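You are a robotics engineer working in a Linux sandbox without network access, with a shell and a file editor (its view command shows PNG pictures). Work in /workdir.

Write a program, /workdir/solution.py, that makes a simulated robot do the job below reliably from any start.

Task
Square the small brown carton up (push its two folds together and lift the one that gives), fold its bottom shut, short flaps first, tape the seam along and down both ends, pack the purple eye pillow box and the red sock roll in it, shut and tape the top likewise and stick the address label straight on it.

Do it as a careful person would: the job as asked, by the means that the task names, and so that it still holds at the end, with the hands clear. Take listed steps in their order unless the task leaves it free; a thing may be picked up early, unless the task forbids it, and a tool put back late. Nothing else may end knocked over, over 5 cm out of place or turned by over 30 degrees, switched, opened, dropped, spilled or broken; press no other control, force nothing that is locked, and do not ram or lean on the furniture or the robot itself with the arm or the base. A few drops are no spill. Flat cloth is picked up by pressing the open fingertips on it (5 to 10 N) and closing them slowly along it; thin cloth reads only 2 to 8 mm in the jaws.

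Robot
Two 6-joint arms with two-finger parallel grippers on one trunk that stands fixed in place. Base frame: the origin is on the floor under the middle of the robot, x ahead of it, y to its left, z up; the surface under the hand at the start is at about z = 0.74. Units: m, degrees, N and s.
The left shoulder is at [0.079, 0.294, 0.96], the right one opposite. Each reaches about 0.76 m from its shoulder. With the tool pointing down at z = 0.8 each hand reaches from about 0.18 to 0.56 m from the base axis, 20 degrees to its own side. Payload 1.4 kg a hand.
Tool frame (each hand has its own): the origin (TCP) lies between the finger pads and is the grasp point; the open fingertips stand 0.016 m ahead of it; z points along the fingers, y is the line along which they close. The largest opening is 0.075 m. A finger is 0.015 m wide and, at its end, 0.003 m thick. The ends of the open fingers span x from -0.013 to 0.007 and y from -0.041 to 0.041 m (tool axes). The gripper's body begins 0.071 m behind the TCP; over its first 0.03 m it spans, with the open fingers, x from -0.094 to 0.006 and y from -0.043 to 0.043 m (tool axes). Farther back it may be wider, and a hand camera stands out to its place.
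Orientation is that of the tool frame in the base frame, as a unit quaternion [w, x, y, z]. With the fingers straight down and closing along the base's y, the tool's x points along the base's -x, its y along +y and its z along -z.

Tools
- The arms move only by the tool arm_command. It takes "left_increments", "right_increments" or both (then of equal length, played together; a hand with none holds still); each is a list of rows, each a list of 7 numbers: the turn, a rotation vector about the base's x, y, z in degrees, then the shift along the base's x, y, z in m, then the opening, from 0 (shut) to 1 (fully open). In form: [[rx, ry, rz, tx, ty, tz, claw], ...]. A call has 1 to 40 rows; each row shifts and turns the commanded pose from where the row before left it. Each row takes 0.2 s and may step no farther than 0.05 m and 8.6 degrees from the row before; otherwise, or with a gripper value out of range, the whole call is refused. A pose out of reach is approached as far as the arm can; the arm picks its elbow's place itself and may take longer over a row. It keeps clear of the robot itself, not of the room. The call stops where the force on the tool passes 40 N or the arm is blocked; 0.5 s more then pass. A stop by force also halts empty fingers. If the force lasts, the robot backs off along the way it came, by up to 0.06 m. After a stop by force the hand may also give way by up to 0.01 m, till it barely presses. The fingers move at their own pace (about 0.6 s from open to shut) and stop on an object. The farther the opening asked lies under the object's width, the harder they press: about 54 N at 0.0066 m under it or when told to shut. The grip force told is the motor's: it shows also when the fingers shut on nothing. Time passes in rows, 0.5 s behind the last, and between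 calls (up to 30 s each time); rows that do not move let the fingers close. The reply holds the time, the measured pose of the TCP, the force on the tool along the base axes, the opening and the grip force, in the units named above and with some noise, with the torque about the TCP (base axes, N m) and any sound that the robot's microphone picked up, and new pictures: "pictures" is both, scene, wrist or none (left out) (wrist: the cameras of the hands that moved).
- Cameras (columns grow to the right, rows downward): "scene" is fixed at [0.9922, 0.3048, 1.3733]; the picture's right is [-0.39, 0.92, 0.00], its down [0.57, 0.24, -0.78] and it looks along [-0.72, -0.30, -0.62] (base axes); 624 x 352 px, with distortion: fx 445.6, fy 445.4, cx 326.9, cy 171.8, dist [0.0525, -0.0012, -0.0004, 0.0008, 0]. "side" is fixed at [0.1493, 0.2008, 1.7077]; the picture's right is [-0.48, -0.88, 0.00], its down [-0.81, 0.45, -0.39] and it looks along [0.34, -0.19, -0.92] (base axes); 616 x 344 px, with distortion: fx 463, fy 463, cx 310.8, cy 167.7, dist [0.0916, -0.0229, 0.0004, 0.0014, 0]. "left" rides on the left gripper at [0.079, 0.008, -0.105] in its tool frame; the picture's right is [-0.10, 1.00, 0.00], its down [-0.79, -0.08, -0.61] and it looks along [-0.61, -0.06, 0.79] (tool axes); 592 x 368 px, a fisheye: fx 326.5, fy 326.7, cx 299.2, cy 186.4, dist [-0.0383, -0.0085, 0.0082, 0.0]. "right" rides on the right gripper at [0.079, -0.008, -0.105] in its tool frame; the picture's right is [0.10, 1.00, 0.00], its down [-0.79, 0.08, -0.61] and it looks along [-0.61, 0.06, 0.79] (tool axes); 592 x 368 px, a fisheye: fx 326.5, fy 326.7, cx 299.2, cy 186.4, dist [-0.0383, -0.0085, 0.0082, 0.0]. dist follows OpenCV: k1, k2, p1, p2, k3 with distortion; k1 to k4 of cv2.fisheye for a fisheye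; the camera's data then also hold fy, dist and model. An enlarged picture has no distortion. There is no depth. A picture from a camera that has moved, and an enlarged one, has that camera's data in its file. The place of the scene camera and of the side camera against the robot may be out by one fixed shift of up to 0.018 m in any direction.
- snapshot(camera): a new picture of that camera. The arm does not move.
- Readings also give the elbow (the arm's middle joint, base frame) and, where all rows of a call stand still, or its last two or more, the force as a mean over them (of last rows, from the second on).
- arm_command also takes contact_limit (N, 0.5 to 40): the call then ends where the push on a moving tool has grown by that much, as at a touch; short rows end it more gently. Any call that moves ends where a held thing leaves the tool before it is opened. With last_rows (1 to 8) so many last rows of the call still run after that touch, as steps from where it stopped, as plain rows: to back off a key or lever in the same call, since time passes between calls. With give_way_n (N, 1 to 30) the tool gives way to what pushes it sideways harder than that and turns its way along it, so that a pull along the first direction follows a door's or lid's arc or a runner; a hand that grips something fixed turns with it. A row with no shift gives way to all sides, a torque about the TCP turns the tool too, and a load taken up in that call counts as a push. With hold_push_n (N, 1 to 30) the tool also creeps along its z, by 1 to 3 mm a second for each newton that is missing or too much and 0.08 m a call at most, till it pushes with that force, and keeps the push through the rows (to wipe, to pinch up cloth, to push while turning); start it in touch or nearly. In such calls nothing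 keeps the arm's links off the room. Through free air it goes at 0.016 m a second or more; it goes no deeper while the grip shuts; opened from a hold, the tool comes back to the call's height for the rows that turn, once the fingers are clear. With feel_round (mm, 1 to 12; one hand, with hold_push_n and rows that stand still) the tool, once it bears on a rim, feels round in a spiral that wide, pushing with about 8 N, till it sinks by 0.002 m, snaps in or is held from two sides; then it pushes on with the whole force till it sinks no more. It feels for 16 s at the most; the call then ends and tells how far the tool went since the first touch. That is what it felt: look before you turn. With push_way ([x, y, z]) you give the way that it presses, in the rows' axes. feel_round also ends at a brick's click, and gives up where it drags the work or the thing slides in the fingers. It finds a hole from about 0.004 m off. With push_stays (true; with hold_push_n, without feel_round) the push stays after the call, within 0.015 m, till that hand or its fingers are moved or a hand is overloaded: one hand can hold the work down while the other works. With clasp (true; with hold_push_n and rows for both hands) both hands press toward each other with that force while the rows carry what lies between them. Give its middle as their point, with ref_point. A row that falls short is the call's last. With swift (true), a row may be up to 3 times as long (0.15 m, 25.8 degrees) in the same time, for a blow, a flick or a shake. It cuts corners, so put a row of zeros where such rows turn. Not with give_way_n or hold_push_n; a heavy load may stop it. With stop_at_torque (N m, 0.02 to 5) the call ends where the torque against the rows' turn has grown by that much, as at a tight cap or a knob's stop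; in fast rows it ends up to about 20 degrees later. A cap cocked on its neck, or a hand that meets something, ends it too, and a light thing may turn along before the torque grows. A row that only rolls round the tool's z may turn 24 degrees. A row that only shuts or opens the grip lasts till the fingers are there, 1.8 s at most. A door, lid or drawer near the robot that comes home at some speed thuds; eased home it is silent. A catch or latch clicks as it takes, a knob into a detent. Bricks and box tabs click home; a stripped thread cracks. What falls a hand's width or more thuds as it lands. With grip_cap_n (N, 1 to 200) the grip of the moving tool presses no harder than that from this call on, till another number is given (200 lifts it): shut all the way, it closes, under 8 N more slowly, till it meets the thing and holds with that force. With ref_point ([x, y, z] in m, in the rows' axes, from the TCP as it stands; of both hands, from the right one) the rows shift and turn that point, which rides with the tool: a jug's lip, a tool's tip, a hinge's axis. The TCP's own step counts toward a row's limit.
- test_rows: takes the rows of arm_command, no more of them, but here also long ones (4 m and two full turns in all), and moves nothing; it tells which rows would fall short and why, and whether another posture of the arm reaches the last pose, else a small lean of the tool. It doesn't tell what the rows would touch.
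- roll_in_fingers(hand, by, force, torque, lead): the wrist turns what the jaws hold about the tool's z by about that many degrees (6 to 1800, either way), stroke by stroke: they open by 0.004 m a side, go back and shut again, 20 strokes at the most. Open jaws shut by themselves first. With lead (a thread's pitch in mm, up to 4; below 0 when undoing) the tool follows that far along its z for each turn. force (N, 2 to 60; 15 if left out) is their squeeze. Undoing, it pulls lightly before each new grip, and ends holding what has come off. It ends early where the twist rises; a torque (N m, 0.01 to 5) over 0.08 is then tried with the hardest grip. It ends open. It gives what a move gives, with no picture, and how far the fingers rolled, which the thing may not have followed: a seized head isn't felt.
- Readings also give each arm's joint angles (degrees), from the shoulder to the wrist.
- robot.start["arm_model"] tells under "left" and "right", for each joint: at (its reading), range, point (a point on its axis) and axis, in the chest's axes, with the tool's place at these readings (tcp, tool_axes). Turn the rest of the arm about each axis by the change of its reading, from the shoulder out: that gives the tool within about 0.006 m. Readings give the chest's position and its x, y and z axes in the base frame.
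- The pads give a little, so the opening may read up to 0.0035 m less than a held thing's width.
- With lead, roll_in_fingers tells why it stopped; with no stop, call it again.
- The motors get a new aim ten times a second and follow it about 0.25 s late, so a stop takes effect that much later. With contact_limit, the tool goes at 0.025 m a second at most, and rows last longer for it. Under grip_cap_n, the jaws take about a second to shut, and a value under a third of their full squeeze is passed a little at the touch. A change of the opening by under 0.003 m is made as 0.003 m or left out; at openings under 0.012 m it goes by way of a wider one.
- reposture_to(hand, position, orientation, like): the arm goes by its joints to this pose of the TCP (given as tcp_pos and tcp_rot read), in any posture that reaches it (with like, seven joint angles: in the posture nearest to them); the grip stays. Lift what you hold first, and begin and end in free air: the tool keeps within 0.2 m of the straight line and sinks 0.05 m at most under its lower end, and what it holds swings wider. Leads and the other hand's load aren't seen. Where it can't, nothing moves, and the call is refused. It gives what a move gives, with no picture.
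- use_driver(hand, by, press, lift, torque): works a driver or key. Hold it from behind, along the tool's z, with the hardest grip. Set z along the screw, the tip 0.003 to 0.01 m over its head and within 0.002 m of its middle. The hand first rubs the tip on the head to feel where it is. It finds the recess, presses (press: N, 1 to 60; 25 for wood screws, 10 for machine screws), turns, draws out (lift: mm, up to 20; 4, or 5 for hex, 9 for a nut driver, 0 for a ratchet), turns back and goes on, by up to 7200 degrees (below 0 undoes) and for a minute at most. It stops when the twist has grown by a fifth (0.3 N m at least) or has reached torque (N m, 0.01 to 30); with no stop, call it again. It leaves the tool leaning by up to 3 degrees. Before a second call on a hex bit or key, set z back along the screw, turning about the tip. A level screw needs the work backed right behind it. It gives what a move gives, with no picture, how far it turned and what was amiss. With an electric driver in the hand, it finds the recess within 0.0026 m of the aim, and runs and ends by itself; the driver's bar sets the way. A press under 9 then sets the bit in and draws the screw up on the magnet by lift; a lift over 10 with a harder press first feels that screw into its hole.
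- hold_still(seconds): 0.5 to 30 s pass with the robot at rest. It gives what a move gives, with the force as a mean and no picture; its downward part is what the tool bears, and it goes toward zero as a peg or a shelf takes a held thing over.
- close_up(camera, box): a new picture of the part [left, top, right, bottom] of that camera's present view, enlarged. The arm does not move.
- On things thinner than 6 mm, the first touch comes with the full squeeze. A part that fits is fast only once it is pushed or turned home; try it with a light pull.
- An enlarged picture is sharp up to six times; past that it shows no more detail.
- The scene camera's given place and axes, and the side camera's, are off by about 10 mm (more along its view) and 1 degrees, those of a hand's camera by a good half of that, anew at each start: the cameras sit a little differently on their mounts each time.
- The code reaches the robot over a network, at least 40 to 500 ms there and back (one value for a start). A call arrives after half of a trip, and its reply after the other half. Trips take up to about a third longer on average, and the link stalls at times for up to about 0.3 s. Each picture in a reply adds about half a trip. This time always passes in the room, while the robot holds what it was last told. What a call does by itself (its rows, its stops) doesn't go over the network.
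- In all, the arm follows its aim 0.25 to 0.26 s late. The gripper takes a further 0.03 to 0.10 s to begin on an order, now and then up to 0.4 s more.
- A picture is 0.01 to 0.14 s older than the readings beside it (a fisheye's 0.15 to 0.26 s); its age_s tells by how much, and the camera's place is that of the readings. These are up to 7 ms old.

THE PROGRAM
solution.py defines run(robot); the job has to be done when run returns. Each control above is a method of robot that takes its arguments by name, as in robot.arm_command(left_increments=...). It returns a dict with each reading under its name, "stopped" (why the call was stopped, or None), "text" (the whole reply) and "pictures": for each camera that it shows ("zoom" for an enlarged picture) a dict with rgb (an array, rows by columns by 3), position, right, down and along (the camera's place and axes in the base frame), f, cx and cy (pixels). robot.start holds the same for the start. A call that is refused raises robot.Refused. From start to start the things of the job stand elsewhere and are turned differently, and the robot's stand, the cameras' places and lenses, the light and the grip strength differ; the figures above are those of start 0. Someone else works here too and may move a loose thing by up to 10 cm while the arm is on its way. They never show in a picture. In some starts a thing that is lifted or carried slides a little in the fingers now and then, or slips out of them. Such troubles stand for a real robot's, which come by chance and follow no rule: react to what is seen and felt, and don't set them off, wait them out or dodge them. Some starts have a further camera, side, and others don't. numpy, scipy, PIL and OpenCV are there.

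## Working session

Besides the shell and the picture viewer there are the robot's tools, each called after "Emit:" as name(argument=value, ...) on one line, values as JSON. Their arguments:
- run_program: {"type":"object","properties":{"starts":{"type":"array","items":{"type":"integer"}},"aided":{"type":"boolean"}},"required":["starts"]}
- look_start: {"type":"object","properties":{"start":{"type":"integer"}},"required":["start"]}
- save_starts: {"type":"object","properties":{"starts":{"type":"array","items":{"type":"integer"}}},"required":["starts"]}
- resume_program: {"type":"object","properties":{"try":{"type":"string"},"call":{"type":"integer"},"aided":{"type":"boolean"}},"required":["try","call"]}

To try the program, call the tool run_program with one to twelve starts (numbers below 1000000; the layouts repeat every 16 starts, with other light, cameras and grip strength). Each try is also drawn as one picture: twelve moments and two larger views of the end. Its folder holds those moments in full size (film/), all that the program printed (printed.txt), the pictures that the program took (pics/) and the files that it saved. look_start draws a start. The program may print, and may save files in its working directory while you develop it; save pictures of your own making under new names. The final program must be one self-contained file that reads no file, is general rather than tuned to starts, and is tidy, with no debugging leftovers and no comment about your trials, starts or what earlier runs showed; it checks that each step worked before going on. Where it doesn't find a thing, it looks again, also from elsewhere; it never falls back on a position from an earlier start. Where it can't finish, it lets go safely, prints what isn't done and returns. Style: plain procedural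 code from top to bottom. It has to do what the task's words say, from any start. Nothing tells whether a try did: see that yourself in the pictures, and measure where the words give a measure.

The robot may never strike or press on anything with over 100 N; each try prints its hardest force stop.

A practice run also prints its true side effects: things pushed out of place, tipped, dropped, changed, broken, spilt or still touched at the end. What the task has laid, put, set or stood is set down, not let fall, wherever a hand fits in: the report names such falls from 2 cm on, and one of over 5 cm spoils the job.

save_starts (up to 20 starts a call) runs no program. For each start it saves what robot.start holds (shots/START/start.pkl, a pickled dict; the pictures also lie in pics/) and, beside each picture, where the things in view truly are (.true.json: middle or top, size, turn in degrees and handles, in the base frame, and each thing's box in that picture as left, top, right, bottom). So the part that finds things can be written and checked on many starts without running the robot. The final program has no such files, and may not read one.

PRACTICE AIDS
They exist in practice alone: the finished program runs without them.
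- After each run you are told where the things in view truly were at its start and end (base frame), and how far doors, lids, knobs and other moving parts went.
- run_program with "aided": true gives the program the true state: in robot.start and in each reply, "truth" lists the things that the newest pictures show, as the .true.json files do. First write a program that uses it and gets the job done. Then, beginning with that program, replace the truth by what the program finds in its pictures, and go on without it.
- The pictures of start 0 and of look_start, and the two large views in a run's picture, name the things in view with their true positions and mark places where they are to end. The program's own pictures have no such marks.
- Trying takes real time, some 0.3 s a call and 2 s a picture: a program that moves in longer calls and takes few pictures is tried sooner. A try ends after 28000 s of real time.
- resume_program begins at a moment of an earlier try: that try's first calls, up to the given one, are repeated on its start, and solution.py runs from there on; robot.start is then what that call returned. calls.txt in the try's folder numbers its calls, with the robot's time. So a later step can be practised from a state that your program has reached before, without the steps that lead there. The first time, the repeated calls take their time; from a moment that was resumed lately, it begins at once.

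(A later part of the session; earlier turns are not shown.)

```bash
cd /workdir; cat dev/i_job.py dev/f_bits.py
```

```text
# ---------------------------------------------------------------- the job

def plan_bench():
    """Chooses where the carton is squared, shut and packed: on the table, before the leaflet, and where the arms do best."""
    x, T = float(np.clip(S["mat"][0] - 0.08, 0.425, 0.465)), S["carton"]["T"]
    nearer = min(x, S["mat"][0] + 0.015)
    S["places"] = dict(bottom=(nearer, -0.125, 42), rolling=(nearer, -0.03, 0), packing=(nearer, 0.01, 42), top=(x, -0.135, 39))
    here, best = (*middle()[:2], heading(T)), (-1, None)
    loose = {name: S["things"].pop(name) for name in ("gun", "sock", "box")}
    for place in [here] + list(itertools.product(np.clip(S["mat"][0] + vec(-0.025, -0.005), 0.36, 0.48), (-0.05, -0.09, -0.13), (20, 10, 0))):
        cost = 0.1 * (place is not here) - place[1]
        if 0.55 - cost > best[0]:
            note_carton(flat_pose(*place), 90)
            rating = min(wall_way(S["carton"]["T"], hand, lean)[0] for hand, lean in (("left", 0.7), ("right", 1)))
            rating = min(rating, plan_stand_up([((42, nearer, -0.125), 0)])[0], 0.55)
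            best = max(best, (rating - cost, place), key=lambda b: b[0])
    S["things"].update(loose)
    note_carton(T, 2)
    print("bench", round(best[0], 2), np.round(best[1], 3), best[1] is here)  # dev
    if best[1] is None:
        raise Trouble("there is no room to work on the carton")
    S["places"]["flat"] = best[1]


def room_needed():
    """Slabs round where the carton will stand and pass, and round the hands that will square it."""
    needed = [(on_table(*place), vec(0.08, 0.115, 0.25)) for name, place in S["places"].items() if name != "flat"]
    if S["carton"]["skew"] < 25:
        needed += [(T, vec(0.127, 0.185, 0.03)) for T in places_between(footing(), on_table(*S["places"]["flat"]))]
        claws = dict(S["claw"])
        S["claw"].update(left=0.0, right=0.0)
        for hand, lean, radius in (("left", 0.7, 0.012), ("right", 1, 0.166)):
            balls = arm_balls(hand, joints(hand, wall_way(flat_pose(*S["places"]["flat"]), hand, lean)[1](0, radius))[0])
            needed += [(pose(np.eye(3), ball[:3]), np.full(3, 0.75 * ball[3])) for ball in balls]
        S["claw"] = claws
    return needed


def clear_bench(least=0.25):
    """Lays the gun ready for the grip that tapes, and moves what lies where the carton will be worked on."""
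    for name in ("gun", "sock", "box"):
        if name in S["things"] and spot_rating(name, S["items"][name], room_needed()) < least:
            carry(name, free_spot(name, room_needed()))


def prepare():
    place = calibrate()
    set_gauge(place)  # dev
    survey()
    S.setdefault("home", S["items"]["gun"])
    plan_bench()


def open_carton():
    """Squares the carton up and stands it with its bottom end upward."""
    if S["carton"]["skew"] < 25:
        see_carton()
        bring(*S["places"]["flat"], near=0.02, straight=4)
    if abs(S["carton"]["T"][2, 2]) < 0.5:
        if abs(S["carton"]["skew"] - 90) > 6:
            square_up()
        stand_up(*S["places"]["bottom"], loose=True)


def put_gun_back():
    """Lays the gun where it was found, sliding the carton out of the way where need be."""
    def free():
        others = [slab for name in ("sock", "box", "carton") for slab in S["things"].get(name, [])]
        return min(room(balls_at("gun", S["home"]), others) / 0.02, best_grip("gun", [S["home"]])[0] + 0.3)

    for _ in range(3):
        far, turned = gap(locate("gun"), S["home"])
        if far < 0.025 and turned < 15:
            return
        print("home free", round(free(), 2))  # dev
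        if abs(S["carton"]["T"][2, 2]) > 0.5:
            bring(*S["places"]["packing"], near=0.04, straight=15, suits=lambda: free() > 0.4)
        if free() < 0:
            raise Trouble("something lies in the gun's place")
        carry("gun", S["home"])
    raise Trouble("the gun is not back in its place")


def withdraw():
    for hand in SIGN:
        travel(hand, rest_pose(hand))


def let_go():
    """Lifts both hands out of whatever they touch, sets down what they hold, and finds what they have lost."""
    relax(SIGN)
    S["goal"] = {hand: tool(hand) for hand in SIGN}
    for hand in SIGN:
        if not S["held"][hand] and S["load"][hand] is None and S["reply"][hand + "_grip_width"] < 0.06:
            move({}, {hand: S["reply"][hand + "_grip_width"] / 0.075 + 0.1}, wait=3, grip_cap_n=200)
        for back, up in ((0.015, 0.005), (0.015, 0.015)) + ((0, 0.025),) * 6:
            T = raised(hand, backed(S["goal"][hand], back), up)
            if (tip(hand)[2] < (1.01 if "carton" not in S else carton_corners(S["carton"]["T"])[:, 2].max() + 0.08)
                    and joints(hand, T)[1] > 2 and clearance(hand, joints(hand, T)[0], ("carton", "table", *HANDS)) > -0.01):
                move({hand: T}, step=0.01)
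    if "carton" in S and abs(S["carton"]["T"][2, 2]) > 0.5:
        S["things"]["carton"][12:] = [(shifted(seam(), FLAP / 2 * EZ), vec(LENGTH, WIDTH, FLAP) / 2)]
    for hand in SIGN:
        name = S["held"][hand] and S["held"][hand][0]
        if name and holds(name):
            put(name, S["items"][name])
        elif name:
            unload(hand)
            if name == "gun" or S["carton"]["T"][2, 2] < 0.5 or not lies_inside(name):
                search([name])
    withdraw()


STEPS = [("finding the things", prepare), ("making room", clear_bench), ("squaring the carton up", open_carton),
         ("folding the bottom shut", shut_end), ("taping the bottom", tape_end), ("turning the carton over", turn_over),
         ("packing the box", lambda: pack("box")), ("packing the sock roll", lambda: pack("sock")),
         ("folding the top shut", shut_end), ("taping the top", tape_end), ("sticking the label on", stick_label),
         ("putting the gun back", put_gun_back)]


def attempt(step, tries):
    """Does a step, letting go and starting it anew where it goes wrong; returns what went wrong last, or None."""
    for k in range(tries):
        try:
            if k:
                let_go()
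            return step()
        except (Trouble, S["robot"].Refused) as trouble:
            why = str(trouble)
            tell_trouble(trouble)  # dev
    return why


def run(robot):
    begin(robot)
    for n, (_, step) in enumerate(STEPS):
        why = attempt(step, 4)
        if why:
            print(f"Not done, as {why}: {', '.join(what for what, _ in STEPS[n:])}.")
            if attempt(let_go, 2) is None and "home" in S:
                attempt(put_gun_back, 1)
            break
    if attempt(withdraw, 3):
        print("Not done: taking the hands away.")


# ---------------------------------------------------------------- taking things and putting them down

ROLLER = vec(0.141, -0.0495, 0)
BAR = np.array([(x, 0, 0, 0.03) for x in (-0.042, -0.014, 0.014, 0.042)])
BALLS = dict(box=BAR, sock=BAR, gun=np.array(
    [(0.0355 + 0.03 * math.cos(a), 0.009 + 0.03 * math.sin(a), 0, 0.033) for a in np.arange(6) * math.pi / 3]
    + [(0.1, -0.025, 0, 0.03), (0.141, -0.0495, 0.012, 0.016), (0.141, -0.0495, -0.012, 0.016)]
    + [(x, -0.0165, 0, 0.02) for x in np.arange(-0.14, -0.02, 0.025)]))
HANDLE = [("red", block((-0.153, -0.029), (-0.0275, -0.0075), (-0.014, 0.014)))]
JAWS = dict(box=(1.0, 0.051, 12), sock=(1.0, 0.047, 12), gun=(0.8, 0.022, 200))


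def ease(hand, poses, skip=("carton", "table", "arm")):
    """How comfortably an arm follows these poses: below 0 it cannot, 1 is ample."""
    found = [joints(hand, T) for T in poses]
    margin = min(m for _, m in found)
    jump = max([np.abs(a[0] - b[0]).max() for a, b in zip(found, found[1:])], default=0)
    if margin < 4 or jump > 70:
        return min(margin - 4, 70 - jump) / 20 - 1
    return min((margin - 4) / 20, (min(clearance(hand, q, skip) for q, _ in found) - 0.005) / 0.02, 1) + margin / 1000


def balls_at(name, T):
    return np.c_[apply(T, BALLS[name][:, :3]), BALLS[name][:, 3]]


def gun_grip(side, lean, along=-0.045):
    """The tool's pose in the gun's frame, with the camera towards the roller (side 1) or away from it."""
    return pose(aim(turn(EY, -lean) @ -EZ, side * EX), (along, -0.0165, -0.007))


def bar_grip(end, tilt, offset=0.0):
    """The tool's pose in the frame of the box or the sock roll."""
    return pose(turn(EZ, 90 - 90 * end), (0, 0, 0)) @ at_tip(turn(EY, tilt) @ aim(-EZ, EX), (offset, 0, -0.002), vec(0, 0, 0.016))


def best_grip(name, places, grips=None):
    """The grip that suits a thing best at all these places, with its rating."""
    hand = HANDS[name]
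    if grips is None and name == "gun":
        grips = [gun_grip(-1, lean, -0.055) for lean in (20, 5, 35)]
    elif grips is None:
        grips = [bar_grip(end, tilt) for tilt in (0, 15, -15, 30, -30) for end in (1, -1)]
    claw, S["claw"][hand] = S["claw"][hand], JAWS[name][0]
    rated = [(min(ease(hand, [G @ K, backed(G @ K, 0.07)], ("table", "arm", name)) for G in places) - n / 100, K) for n, K in enumerate(grips)]
    S["claw"][hand] = claw
    return max(rated, key=lambda r: r[0])


def hold(name, K):
    """Notes that a hand holds a thing with this grip."""
    hand = HANDS[name]
    S["things"].pop(name, None)
    S["held"][hand], S["load"][hand] = (name, K), balls_at(name, inv(K))
    S["weight"][hand] = apply(inv(K), (0.025, 0, -0.005)), 4.5 * EZ * (name == "gun")


def unload(hand):
    S["held"][hand], S["load"][hand], S["weight"][hand] = None, None, (TIP, np.zeros(3))


def holds(name):
    return 0.6 < S["reply"][HANDS[name] + "_grip_width"] / JAWS[name][1] < 1.35


def shift_seen(name, view, G):
    """How far from G, along its own axes, a picture from close by shows a thing; far off where it does not show."""
    parts = SHAPES[name] if name != "gun" else SHAPES["gun"][2:] + HANDLE
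    x = climb(lambda x: likeness([view], parts, G @ pose(np.eye(3), (*x, 0)))[0], np.zeros(2), (0.012, 0.008), 5)[1]
    seen = shows([view], parts, G @ pose(np.eye(3), (*x, 0)), 0.2)
    tell_shift(name, view, G, x)  # dev
    return vec(*x, 0) if seen else np.ones(3)


def unmoved(name):
    return np.linalg.norm(shift_seen(name, look(HANDS[name]), S["items"][name])) < 0.014


def shift_held(name, K):
    """How far from its place for this grip the hand's camera sees the box or the sock roll, or the hub of the gun."""
    view = look(HANDS[name])
    G = view["T"] @ inv(K)
    if name != "gun":
        return shift_seen(name, view, G) * EX
    if K[0, 0] < 0:
        return np.zeros(3)
    return climb(lambda d: likeness([view], SHAPES["gun"][2:], G @ pose(np.eye(3), d))[0], np.zeros(3), (0.004, 0.002, 0.004), 4)[1] * (1, 0, 1)


def check_grip(name, most):
    """Sees whether the held thing has slid between the jaws, and notes and returns the grip as it is now."""
    K = S["held"][HANDS[name]][1]
    slid = shift_held(name, K) - S["first shift"]
    print("  slid", name, (slid * 1000).round(1), S["reply"][HANDS[name] + "_grip_width"])  # dev
    if holds(name) and np.linalg.norm(slid) < 0.06:
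        hold(name, shifted(K, -slid))
    if not holds(name) or np.linalg.norm(slid) > most:
        raise Trouble(f"the {name} has slipped in the fingers")
    return shifted(K, -slid)


def take(name, choose):
    """Picks a thing up from the table with the grip that choose() gives after its rating; returns that choice."""
    hand, (claw, _, force) = HANDS[name], JAWS[name]
    for _ in range(5):
        G = locate(name)
        choice = choose()
        rating, K = choice[:2]
        if rating < -0.3:
            raise Trouble(f"the {name} cannot be gripped where it lies")
        travel(hand, backed(G @ K, 0.07), claw, exact=True)
        if not unmoved(name):
            continue
        move({hand: G @ K}, step=0.012)
        if unmoved(name):
            settle({hand: G @ K})
            move({}, {hand: 0.0}, wait=6, grip_cap_n=force)
            S["first shift"] = shift_held(name, K)
            print(f"took {name} {rating:.2f}", S["reply"][hand + "_grip_width"], (S["first shift"] * 1000).round(1))  # dev
            if holds(name) and np.linalg.norm(S["first shift"]) < 0.014:
                hold(name, K)
                move({hand: shifted(G @ K, 0.06 * EZ)}, step=0.012)
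                return choice
            move({}, {hand: claw}, wait=3, grip_cap_n=200)
        move({hand: backed(G @ K, 0.07)})
    raise Trouble(f"the {name} does not stay in the hand")


def put(name, G):
    """Sets the held thing down on the table at G."""
    hand = HANDS[name]
    T = G @ S["held"][hand][1]
    travel(hand, shifted(T, 0.05 * EZ), exact=True)
    if not holds(name):
        raise Trouble(f"the {name} is no longer in the hand")
    move({hand: shifted(T, 0.003 * EZ)}, step=0.01)
    unload(hand)
    move({hand: T}, wait=1)
    move({}, {hand: JAWS[name][0]}, wait=3, grip_cap_n=200)
    note_item(name, G)
    move({hand: backed(T, 0.07)})


def spot_rating(name, G, needed):
    """How well a thing lies at G: on the table, clear of the room that is needed, and easy to take again."""
    balls = balls_at(name, G)
    bearing = balls[:9]
    free = min(room(balls, needed + [s for other, thing in S["things"].items() if other not in (name, "carton") for s in thing]),
               bearing[:, 0].min() - (S["mat"][0] - 0.185), 0.61 - np.abs(bearing[:, 1] - S["mat"][1]).max())
    if free < 0:
        return free - 1
    if name == "gun":
        return min(free / 0.03, best_grip(name, [turn_about(G, -9), turn_about(G, 9)], [gun_grip(1, 15)])[0] + 0.15, 1)
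    return min(free / 0.03, best_grip(name, [G], [bar_grip(end, tilt) for tilt in (15, -15) for end in (1, -1)])[0], 1)


def free_spot(name, needed):
    """The best place for a thing that is in the way, or for the gun to lie turned for the grip that tapes."""
    A, best = S["items"][name], (0, None)
    yaws = range(48, 113, 8) if name == "gun" else heading(turn(EZ, 90) @ A[:3, :3]) + vec(0, 30, -30, 60, -60, 90)
    for x, y, yaw in itertools.product(np.arange(0.26, 0.64, 0.025), np.arange(0.22, 0.6, 0.025) * SIGN[HANDS[name]], yaws):
        G = pose(turn(EZ, yaw), (x, y, A[2, 3]))
        if name != "gun" and G[:3, 0] @ A[:3, 0] < 0:
            G = turn_about(G, 180)
        cost = 0.6 * gap(A, G)[0] + gap(A, G)[1] / 900
        rating = min(spot_rating(name, G, needed), 0.8) if 0.8 - cost > best[0] else 0
        if rating - cost > best[0]:
            best = max(best, (min(rating, best_grip(name, [A, G])[0] + 0.2) - cost, G), key=lambda b: b[0])
    print("  spot", name, round(best[0], 2), best[1] is not None and (best[1][:2, 3].round(3), round(yaw_of(best[1]))))  # dev
    if best[1] is None:
        raise Trouble(f"there is no free place for the {name}")
    return best[1]


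def carry(name, G):
    take(name, lambda: best_grip(name, [S["items"][name], G]))
    put(name, G)
```

```bash
cd /workdir; cat dev/h_tape.py dev/h_label.py; sed -n '/^def look/,/^def calibrate/p' dev/e_cal.py | sed -n '/^def watch/,/^def rest_pose/p'; sed -n '/^def see_carton/,$p' dev/e_find.py
```

```text
# ---------------------------------------------------------------- taping

def gun_at(F, along, up, tilt, bank=0):
    """The gun's pose with its roller's middle at this place by the seam and its handle tilted forward."""
    R = turn(EY, tilt) @ turn(EX, bank) @ np.column_stack([-EZ, -EX, EY])
    return F @ at_tip(R, (along, 0, up), ROLLER)


def strokes(far, near):
    """The roller's places, the gun's tilts and the pushes (forward, down): to the first part of the top, and from there on."""
    first = [(-0.16, -0.02, far, 0, 0), (-0.145, -0.045, far, 0, 0), (-0.128, -0.045, far, 0, 0), (-0.128, -0.045, far, 4, 0)]
    first += [(-0.128, z, far, 7, 0) for z in (-0.045, -0.033, -0.021, -0.01)]
    first += [(-0.128, -0.003, far + 5, 2, 0), (-0.122, 0.014, far / 2 - 5, 0, 0), (-0.1, 0.016, -10, 0, 0)]
    first += [(-0.1, 0.011, -10, 0, down) for down in (0, 4, 8)] + [(s, 0.01, -10, 0, 8) for s in (-0.088, -0.076, -0.064, -0.052)]
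    rest = [(s, 0.008, tilt, 0, 8) for s, tilt in zip(np.arange(-0.04, 0.105, 0.018), (-10, -10, -5, 0, 5, 10, 18, 26, 34))]
    rest += [(0.1, 0.008, 45, 0, 4), (0.104, 0.014, near - 12, 0, 0), (0.138, 0.014, near - 4, 0, 0), (0.142, -0.006, near, 0, 0)]
    rest += [(s, -0.024, near, 0, 0) for s in (0.141, 0.133, 0.125)]
    rest += [(0.124, z, near, -4, 0) for z in np.linspace(-0.024, -0.046 if upper_end() else -0.056, 4)]
    return first, rest


def plan_tape(F, H):
    """How well the seam at F can be taped; the gun's tilts at both walls; the left hand's poses across the seam and beside it."""
    load, claws = S["load"]["right"], dict(S["claw"])
    S["load"]["right"], S["claw"]["right"] = balls_at("gun", inv(H)), 0.3

    def stroke(stages):
        poses = [gun_at(F, *stage[:3]) @ H for stage in stages]
        return ease("right", poses, ("carton", "gun", "arm")), np.vstack([arm_balls("right", joints("right", T)[0]) for T in poses])

    def best_press(options, balls, rise):
        rated = sorted(((ease("left", [T, shifted(T, rise * EZ)], ("carton", "arm")) - cost, T) for T, cost in options), key=lambda o: -o[0])
        best = (-2, None)
        for rating, T in rated:
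            if rating > best[0]:
                best = max(best, (min(rating, apart(arm_balls("left", joints("left", T)[0]), balls) / 0.03), T), key=lambda b: b[0])
        return best

    first = {far: stroke(strokes(far, 0)[0][:2] + strokes(far, 0)[0][5::4]) for far in (-50, -42, -34, -26)}
    far = max(first, key=lambda f: min(first[f][0], 0.6) - f / 200)
    S["claw"]["left"] = 0.6
    across = best_press([(F @ at_tip(turn(EY, lean) @ aim(-EZ, roll * EX), (along, 0, 0)), abs(along - 0.05) * 5 + abs(lean - 20) / 200)
                         for along in (0.05, 0.065) for lean in range(10, 51, 8) for roll in (1, -1)], first[far][1], 0.075)
    S["claw"]["left"] = 0.0
    options = [(F @ at_tip(turn(EZ, way) @ turn(EX, lean) @ turn(EZ, roll) @ aim(-EZ, EX), (along, -0.058, 0.002)), lean / 200 + abs(along) * 2)
               for along in (-0.04, 0, 0.04) for way in (0, 25, 50) for lean in (35, 50) for roll in range(0, 360, 30)]
    best = (-3, None, None)
    for near in (64, 58, 52):
        rest = strokes(0, near)[1]
        rating, balls = stroke(rest[::3] + [(*rest[-1][:2], tilt) for tilt in (near, 34)])
        beside = best_press(options, balls, 0.04)
        best = max(best, (min(rating, beside[0]) + near / 200 - 0.32, near, beside[1]), key=lambda b: b[0])
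    S["load"]["right"], S["claw"] = load, claws
    S["why"] = np.round([first[far][0], across[0], rating, beside[0]], 2)  # dev
    return min(first[far][0], across[0], best[0]), far, best[1], across[1], best[2]


def hold_flaps(T):
    """Catches both long flaps with the left hand's open fingers and presses them shut."""
    def way(rise, claw):
        return shifted(T, rise * EZ), claw
    travel("left", *way(0.075, 1.0), exact=True)
    follow({"left": way}, ((0.04, 1.0), (0.03, 0.9), (0.02, 0.8), (0.01, 0.7), (0.005, 0.65), (0, 0.6), (-0.003, 0.6), (-0.003, 0.6)))
    S["carton"]["flaps"][4 * upper_end():][:4] = 90
    note_carton()


def tape_seam():
    """Holds the long flaps shut and runs the gun up one end wall, along the seam and down the other, where it cuts the tape."""
    H, F = gun_grip(1, 15), seam()
    rating, far, near, across, beside = plan_tape(F, H)
    print("tape", round(rating, 2), far, near, S["why"])  # dev
    if rating < -0.2:
        raise Trouble("the hands cannot reach along the seam")
    first, rest = strokes(far, near)
    travel("right", rest_pose("right"))
    hold_flaps(across)
    take("gun", lambda: best_grip("gun", [S["items"]["gun"]], [gun_grip(1, 15)]))
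    travel("right", gun_at(F, *first[0][:3]) @ H, exact=True)
    H = check_grip("gun", 0.009)

    def roll(along, up, tilt, forward=0, down=0):
        mend(["right"], 0.8)
        push("right", F[:3, :3] @ (forward, 0, -down), apply(inv(H), ROLLER))
        move({"right": gun_at(F, along, up, tilt) @ H}, step=0.006)

    def lift_left():
        push("left")
        move({"left": S["goal"]["left"]})
        relax(["left"])
        move({"left": shifted(S["goal"]["left"], 0.04 * EZ - 0.02 * F[:3, 1])})

    roll(*first[0])
    push("left", -8 * EZ)
    move({"left": S["goal"]["left"]})
    S["heard"] = []
    for stage in first[1:]:
        roll(*stage)
    lift_left()
    travel("left", shifted(beside, 0.025 * EZ), 0.0, exact=True)
    move({"left": beside}, step=0.008)
    for force in (6, 12):
        mend(["left"], 0.8)
        push("left", -force * EZ)
        move({"left": beside})
    for stage in rest:
        if stage[2] == 45:
            push("left", -15 * EZ + 2 * F[:3, 0])
            move({"left": beside})
        roll(*stage)
    trace_gun(F, H, stage)  # dev
    for tilt in range(near - 6, 21, -6):
        if S["heard"][-1:] != ["snap"]:
            stage = (*stage[:2], tilt)
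            roll(*stage, -4)
    print("heard", S["heard"], stage)  # dev
    roll(0.145, *stage[1:3])
    relax(["right"])
    lift_left()
    travel("left", rest_pose("left"))
    put("gun", S["items"]["gun"])


def leg_contrast(view, end):
    """How much the middle of an end wall, just under the rim, differs from the card on both sides of it."""
    strips = (apply(seam(), block((end * (LENGTH / 2 + BOARD),), w + vec(-0.005, 0, 0.005), (-0.012, -0.018, -0.024))) for w in (0, -0.04, 0.04))
    tape, *card = (np.median(sample(view["tone"], project(view["pic"], view["C"], points)), 0) for points in strips)
    return np.linalg.norm(tape - card, axis=1).min()


def tape_lies():
    """Whether the hands' cameras show tape all along the seam and down both end walls."""
    F = seam()
    far = watch("right", apply(F, (-LENGTH / 2, 0, -0.02)), 0.28, 40, 70)
    patches = [[("orange", block((s - 0.03, s + 0.03), (-0.012, 0.012), (0,)))] for s in (-0.07, 0, 0.07)]
    print("  tape seen", [(shows([view], patch, F), S["why"])[1] for patch in patches for view in S["views"]], leg_contrast(far, -1), leg_contrast(S["views"][0], 1)); S["far"] = far["pic"]["rgb"]; dump_views("t%d" % upper_end(), S["views"] + [far])  # dev
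    along = all(any(shows([view], patch, F, 0.1) for view in S["views"] + [far]) for patch in patches)
    return along and leg_contrast(far, -1) > 0.022 and leg_contrast(S["views"][0], 1) > 0.08


def tape_end():
    """Brings the carton to where the arms reach along its seam, tapes it, and sees that the tape holds."""
    long = list(flap_pair(False).values())
    see_carton(loose=not upper_end(), free=long)
    if min(S["carton"]["flaps"][long]) < 28:
        fold_long()
    clear_bench(-0.1)
    bring(*S["places"]["top" if upper_end() else "bottom"], suits=lambda: plan_tape(seam(), gun_grip(1, 15))[0] > 0.22)
    tape_seam()
    note_carton(skew=90)
    see_carton()
    if not tape_lies():
        raise Trouble("the tape does not lie along the seam and down both ends")


# ---------------------------------------------------------------- the label
# The label's frame has x from its free end to its far end and z up.

def label_grip(L, pitch, roll, along, up):
    return L @ at_tip(aim(turn(EY, pitch) @ EX, roll * EY), (along, 0, up), vec(0, 0, 0.016))


def take_label():
    """Pinches the label's free end and peels it off the feeder; returns to which side the hand's camera is."""
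    for _ in range(4):
        L = locate("label")
        S["claw"]["left"] = 0.5
        grips = [(roll, pitch, label_grip(L, pitch, roll, -0.043, 0)) for roll in (-1, 1) for pitch in (35, 45)]
        rating, roll, T = max(((min(ease("left", [T, backed(T, 0.04)], ("label", "arm")), 0.6) - pitch / 200 - roll / 10, roll, T)
                               for roll, pitch, T in grips), key=lambda o: o[0])
        print("take label", round(rating, 2), roll)  # dev
        if rating < -0.4:
            raise Trouble("the left hand cannot reach the label")
        travel("left", backed(T, 0.04), 0.5, exact=True)
        if not unmoved("label"):
            continue
        move({"left": T}, step=0.008)
        if not unmoved("label"):
            move({"left": backed(T, 0.04)})
            continue
        settle({"left": T})
        move({}, {"left": 0.2}, wait=1, grip_cap_n=200)
        move({"left": shifted(T, 0.012 * EZ)}, {"left": 0.0}, step=0.005, wait=4)
        move({"left": [shifted(T, up * EZ - back * L[:3, 0]) for back, up in ((0.01, 0.016), (0.02, 0.026), (0.03, 0.05), (0.04, 0.1))]}, step=0.005)
        if shows([look("left")], [("dark", block((-0.02, 0.05), (-0.03, 0.03), (0,)))], L, -0.3):
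            print("  label off", S["why"])  # dev
            S["load"]["left"] = np.array([(x, 0.01 * roll * k, z, 0.025) for k, z in enumerate((0.03, 0.065, 0.1)) for x in (-0.02, 0.02)])
            return roll
        print("  label still on", S["why"])  # dev
    raise Trouble("the label does not come off its feeder")


def lay_label(roll):
    """Lays the held label on a long flap, far end first, and presses it on with the other hand; returns its place."""
    F, best = seam(), (-0.5, None, None, None)
    S["claw"].update(left=0.0, right=0.0)
    load, S["load"]["left"] = S["load"]["left"], None
    for side, pitch in itertools.product((1, -1), (24, 30, 36)):
        D = F @ pose(turn(EZ, 180), (0, side * 0.036, 0))
        way = [label_grip(D, pitch, roll, 0.057 - 0.098 * math.cos(a), 0.098 * math.sin(a)) for a in np.radians((pitch + 14, 28, 20, 13, 7))]
        way = [shifted(way[0], 0.03 * EZ)] + way
        left = arm_balls("left", joints("left", way[-1])[0])
        for lean, toward, spin in itertools.product((15, 30), range(-150, 1, 30), range(0, 360, 45)):
            R = D[:3, :3] @ turn(EZ, toward) @ turn(EY, lean) @ turn(EZ, spin) @ aim(-EZ, EX)
            poses = [at_tip(R, apply(D, (x, 0, 0))) for x in (0.045, 0)]
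            rating = min(ease("left", way[::5], ("carton", "arm")), ease("right", poses, ("carton", "arm")))
            if rating > best[0]:
                rating = min(rating, apart(left, arm_balls("right", joints("right", poses[1])[0])) / 0.02, 0.8) - pitch / 200 - lean / 300
                best = max(best, (rating, D, way, R), key=lambda b: b[0])
    rating, D, way, R = best
    print("label", round(rating, 2), D is not None and D[:3, 3])  # dev
    if D is None:
        raise Trouble("the hands cannot lay the label on")

    def press(x, force, rise=0.0):
        push("right", -force * EZ)
        move({"right": at_tip(R, apply(D, (x, 0, rise)), vec(0, 0, 0.016))}, step=0.012)

    def dab(x):
        for force, rise in ((0, 0.008), (0, 0), (7, 0)):
            press(x, force, rise)

    S["load"]["left"] = load
    travel("left", way[0], exact=True)
    S["load"]["left"] = None
    for T in way[1:]:
        mend(["left"], 0.8)
        move({"left": T}, step=0.008)
    travel("right", at_tip(R, apply(D, (0.04, 0, 0.03))), 0.0, exact=True)
    dab(0.04)
    press(0.04, 0, 0.008)
    dab(0.005)
    move({"left": shifted(way[-1], 0.004 * EZ)}, {"left": 0.15}, wait=2)
    move({"left": shifted(way[-1], 0.006 * EZ - 0.04 * D[:3, 0])}, step=0.005)
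    travel("left", rest_pose("left"))
    press(0.005, 0, 0.008)
    for x in (-0.025, -0.047):
        dab(x)
        press(x, 0, 0.008)
    press(x, 0, 0.04)
    return D


def stick_label():
    """Sticks the label on beside the seam, and sees that it lies there, straight."""
    see_carton()
    travel("right", rest_pose("right"))
    D = lay_label(take_label())
    before = S["carton"]["T"]
    see_carton()
    D = S["carton"]["T"] @ inv(before) @ D
    paper = [("paper", block((-0.057, 0.057), (-0.038, 0.038), (0,)))]
    _, x = climb(lambda x: likeness(S["views"], paper, D @ pose(turn(EZ, x[2]), (x[0], x[1], 0)))[0], np.zeros(3), (0.008, 0.008, 6), 4)
    print("label seen", (x * (1000, 1000, 1)).round(1), shows(S["views"], paper, D @ pose(turn(EZ, x[2]), (x[0], x[1], 0))), S["why"]); lab("label", inv(gauge()) @ D)  # dev
    if not shows(S["views"], paper, D @ pose(turn(EZ, x[2]), (x[0], x[1], 0)), 0.5):
        raise Trouble("the label is not on the carton")
    if abs(x[2]) > 8:
        print(f"Not done as asked: the label is on, but {abs(x[2]):.0f} degrees askew.")
def watch(hand, target, far, steep=55, turned=0):
    """Takes a picture of the target from about this far, this steeply, and this far round from the arm's own side."""
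    toward = math.degrees(math.atan2(target[1] - 0.3 * SIGN[hand], target[0] - 0.06))
    claw, S["claw"][hand] = S["claw"][hand], 1.0
    options = []
    for d, rise, swing, roll in itertools.product((0, -0.04, 0.04), (0, -10, 10), (0, -20, 20, -40, 40), (0, -25, 25)):
        ahead = turn(EZ, toward + turned + swing) @ EX
        z = turn(np.cross(EZ, ahead), steep + rise) @ ahead
        C = pose(turn(z, roll) @ aim(z, np.cross(EZ, ahead)) @ turn(EX, -13), np.asarray(target) - (far + d) * z)
        options.append((abs(d) * 4 + abs(rise) / 60 + abs(swing) / 100 + abs(roll) / 150, C @ inv(mount(hand, S["errors"][hand]))))
    best = (-1, None)
    for cost, T in sorted(options, key=lambda o: o[0]):
        q, margin = joints(hand, T)
        if min(1, (margin - 4) / 10) - cost > best[0]:
            rating = min(1, (margin - 4) / 10, (clearance(hand, q) - 0.015) / 0.025)
            best = max(best, (rating - cost if rating > 0 else -1, T), key=lambda b: b[0])
    S["claw"][hand] = claw
    if best[1] is None:
        raise Trouble(f"the {hand} hand finds no place to look from")
    travel(hand, best[1], 1.0)
    return look(hand)


def level_map(view, image, z, cell=0.004):
    """The picture laid on a level plane, on a grid that starts at (0.1, -0.8); and where it shows anything."""
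    x, y = np.meshgrid(np.arange(0.1, 0.9, cell), np.arange(-0.8, 0.8, cell), indexing="ij")
    points = np.stack([x, y, np.full_like(x, z)], -1)
    at = project(view["pic"], view["C"], points)
    shown = (at > 1).all(2) & (at < np.array(image.shape[1::-1]) - 2).all(2) & (sample(view["hidden"], at) < 0.5)
    return sample(image.astype(np.float32), at), shown


def best_rectangle(score, size, yaws, rim=0.03, cell=0.004):
    """Middle and turn of the rectangle that has the most score within and the least round it."""
    n = int((math.hypot(*size) / 2 + rim) / cell) + 1
    x, y = np.meshgrid(*[np.arange(-n, n + 1) * cell] * 2, indexing="ij")
    best = (-np.inf,)
    for yaw in yaws:
        c, s = math.cos(math.radians(yaw)), math.sin(math.radians(yaw))
        out = np.maximum(np.abs(c * x + s * y) - size[0] / 2, np.abs(c * y - s * x) - size[1] / 2)
        kernel = ((out < 0) * 2.0 - (out < rim)) / (out < 0).sum()
        total = cv2.filter2D(score.astype(np.float32), -1, kernel.astype(np.float32), borderType=cv2.BORDER_CONSTANT)
        i, j = np.unravel_index(total.argmax(), total.shape)
        best = max(best, (total[i, j], 0.1 + i * cell, -0.8 + j * cell, yaw))
    return best


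def flat_pose(x, y, yaw):
    """The frame of the flat carton whose outline has its middle at x, y."""
    R = turn(EZ, yaw) @ np.column_stack([EY, EZ, EX])
    return pose(R, vec(x, y, TABLE + BOARD + WIDTH / 2) + R[:, 0] * WIDTH / 2)


def green_of(view):
    t = view["tint"]
    return (t[..., 0] < S["brown"].get(view["hand"], (0.3,))[0] - 0.55) & (t[..., 1] < 0.05) & (view["pic"]["rgb"][..., 1] > 35)


def find_flat_carton(views):
    """Learns the card's colour from what lies on the green mat, and finds the flat carton roughly."""
    total, count = 0, 0
    for view in views:
        green, shown = level_map(view, green_of(view), TABLE)
        green = cv2.morphologyEx(((green > 0.5) & shown).astype(np.uint8), cv2.MORPH_OPEN, np.ones((2, 2)))
        green[:25], green[160:], green[:, :110], green[:, 300:] = 0, 0, 0, 0
        if green.sum() < 300:
            continue
        within = cv2.fillConvexPoly(np.zeros_like(green), cv2.convexHull(cv2.findNonZero(green)), 1) > 0
        colour = level_map(view, view["tint"], TABLE)[0][within & shown & ~grow(green, 3)]
        S["brown"][view["hand"]] = np.median(colour[colour[:, 0] - colour[:, 1] > np.median(colour[:, 0] - colour[:, 1]) - 0.05], 0)
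        rate_card(view)
        like, shown = level_map(view, view["like"] * (view["like"] > 0.4), TABLE + 0.01)
        total = total + np.where(grow(within, 16), like - 0.3, -0.1) * shown
        count = count + shown
    if len(S["brown"]) < 2:
        return None
    found = best_rectangle(total / np.maximum(count, 1), (HEIGHT + 2 * FLAP, LENGTH + WIDTH), range(-45, 46, 3))
    return found[1:] if found[0] > 0.25 else None


def find_mat(views):
    """The middle of the green mat that the work is done on."""
    total, count = 0, 0
    for view in views:
        green, shown = level_map(view, green_of(view), TABLE)
        shown &= level_map(view, view["like"], TABLE)[0] < 0.3
        total, count = total + (green - 0.4) * shown, count + shown
    return vec(*best_rectangle(total / np.maximum(count, 1), (0.32, 0.44), [0], 0.02)[1:3])


def see_fingertips(hand, views):
    """The open fingertips' pixels, from the mean of pictures with changing backgrounds."""
    mean = np.mean([v["pic"]["rgb"][..., :2].mean(2) for v in views], 0).astype(np.float32)
    tips = []
    for u, v in project(views[0]["pic"], mount(hand, np.zeros(18)), FINGERTIPS).astype(int):
        window = mean[v - 55:v + 65, u - 55:u + 55]
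        limit = (np.percentile(window[-25:], 15) + np.median(window[:55])) / 2
        dark = (cv2.resize(window, None, fx=4, fy=4, interpolation=cv2.INTER_CUBIC) < limit).astype(np.uint8)
        _, labels, boxes, _ = cv2.connectedComponentsWithStats(cv2.morphologyEx(dark, cv2.MORPH_OPEN, np.ones((5, 5))))
        k = np.bincount(labels[-1][labels[-1] > 0]).argmax()
        top = boxes[k, 1]
        tips.append((u - 55.5 + (np.flatnonzero(labels[top + 6] == k).mean() + 0.5) / 4, v - 55.5 + top / 4))
    return np.array(tips)


def camera_on(view, slabs, reaches):
    """Where the camera must be for the slabs to lie on the picture, and how firmly that is known."""
    def camera(x):
        return view["C"] @ pose(rot(x[:3]), x[3:])
    x, share = fit_edges([view], lambda x: (slabs, [camera(x)]), np.zeros(6), [0.06] * 3 + [0.015] * 3, reaches)
    C = camera(x)
    edges = find_edges(view, C, slabs, 3)
    if share < 0.5:
        return None
    edges = {k: v[(edges["weight"] > 0) & (np.abs(edges["offset"]) < 1.5)] for k, v in edges.items()}
    r = edge_misses(view, C, slabs, edges)
    J = np.column_stack([(edge_misses(view, C @ pose(rot(d[:3]), d[3:]), slabs, edges) - r) / 1e-5 for d in np.eye(6) * 1e-5])
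    doubt = np.linalg.inv(J.T @ J / 8 + np.eye(6)) + np.diag([0.002] * 3 + [0.0007] * 3) ** 2
    return C, np.linalg.cholesky(np.linalg.inv(doubt)).T


def solve_errors(views, tips, place, doubt=(0.03, 0.03, 5)):
    """Fits both arms' errors and the flat carton's place to the cameras' poses against the carton."""
    views = [v for v in views if v.get("against")]

    def misses(x):
        errors = {"left": USUAL + x[:18] * SPREAD, "right": USUAL + x[18:36] * SPREAD}
        carton = flat_pose(*(place + x[36:] * doubt))
        out = [x]
        for v in views:
            e = errors[v["hand"]]
            E = inv(carton @ v["against"][0]) @ true_links(v["hand"], v["q"], e)[-1] @ mount(v["hand"], e)
            r = v["against"][1] @ np.r_[unrot(E[:3, :3]), E[:3, 3]]
            out.append(r / (1 + r @ r / 30) ** 0.25)
        for h, (pic, pixels) in tips.items():
            out.append((project(pic, mount(h, errors[h]), FINGERTIPS) - pixels).ravel() / 0.7)
        return np.concatenate(out)
    x = least_squares(misses, np.zeros(39), ftol=1e-4).x
    S["errors"] = {"left": USUAL + x[:18] * SPREAD, "right": USUAL + x[18:36] * SPREAD}
    S["goal"] = {h: true_links(h, joints_for(h, S["told"][h])[0] - S["lead"][h] - STICK * S["drag"][h])[-1] for h in SIGN}
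    return place + x[36:] * doubt


def viewpoints(hand, target, count, chance):
    """Tool poses in widely differing postures whose camera has the target in the upper middle of its picture."""
    found = []
    while len(found) < 60:
        q = chance.uniform((-15, -25, 35, 0, 35, -105), (70, 65, 150, 82, 145, 105))
        T = links(hand, q)[-1]
        d = apply(inv(T @ mount(hand, np.zeros(18))), target)
        far = np.linalg.norm(d)
        if (0.29 < far < 0.42 and abs(d[0]) < 0.2 * far and -0.33 * far < d[1] < -0.12 * far and d[2] > 0
                and T[2, 3] > 0.88 and SIGN[hand] * T[1, 3] > -0.12 and clearance(hand, q) > 0.04):
            found.append(q)
    chosen = [joints(hand, S["goal"][hand])[0]]
    for _ in range(count):
        chosen.append(max(found, key=lambda q: min(np.linalg.norm((q - c) * (1, 1, 1, 1, 1, 0.4)) for c in chosen)))
    order = [chosen.pop(0)]
    while chosen:
        order.append(chosen.pop(int(np.argmin([np.abs((q - order[-1]) * (1, 1, 1, 1, 1, 0.6)).max() for q in chosen]))))
    return order[1:]


def rest_pose(hand):
def see_carton(*guesses, loose=False, free=()):
    """Looks at the carton with both hands and notes how it lies; returns which guess was right.

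    A guess is a pose of the carton, which may be off by a shift and a turn on the table.
    A loose carton may be skewed, and the free flaps may stand at any angle.
    """
    for turned in (0, 25, -25, 10):
        target = middle() + 0.01 * EZ
        S["views"] = [watch(hand, target, 0.38, 55, SIGN[hand] * turned) for hand in SIGN]
        best, state, clear = fit_carton(S["views"], guesses or [S["carton"]["T"]], loose, free)
        if clear > 0.25:
            note_carton(*state)
        tell_carton(S["views"], clear, target)  # dev
        if clear > 0.5 and np.linalg.norm((middle() - target)[:2]) < 0.06:
            return best
    raise Trouble("the carton does not lie as it should")
```

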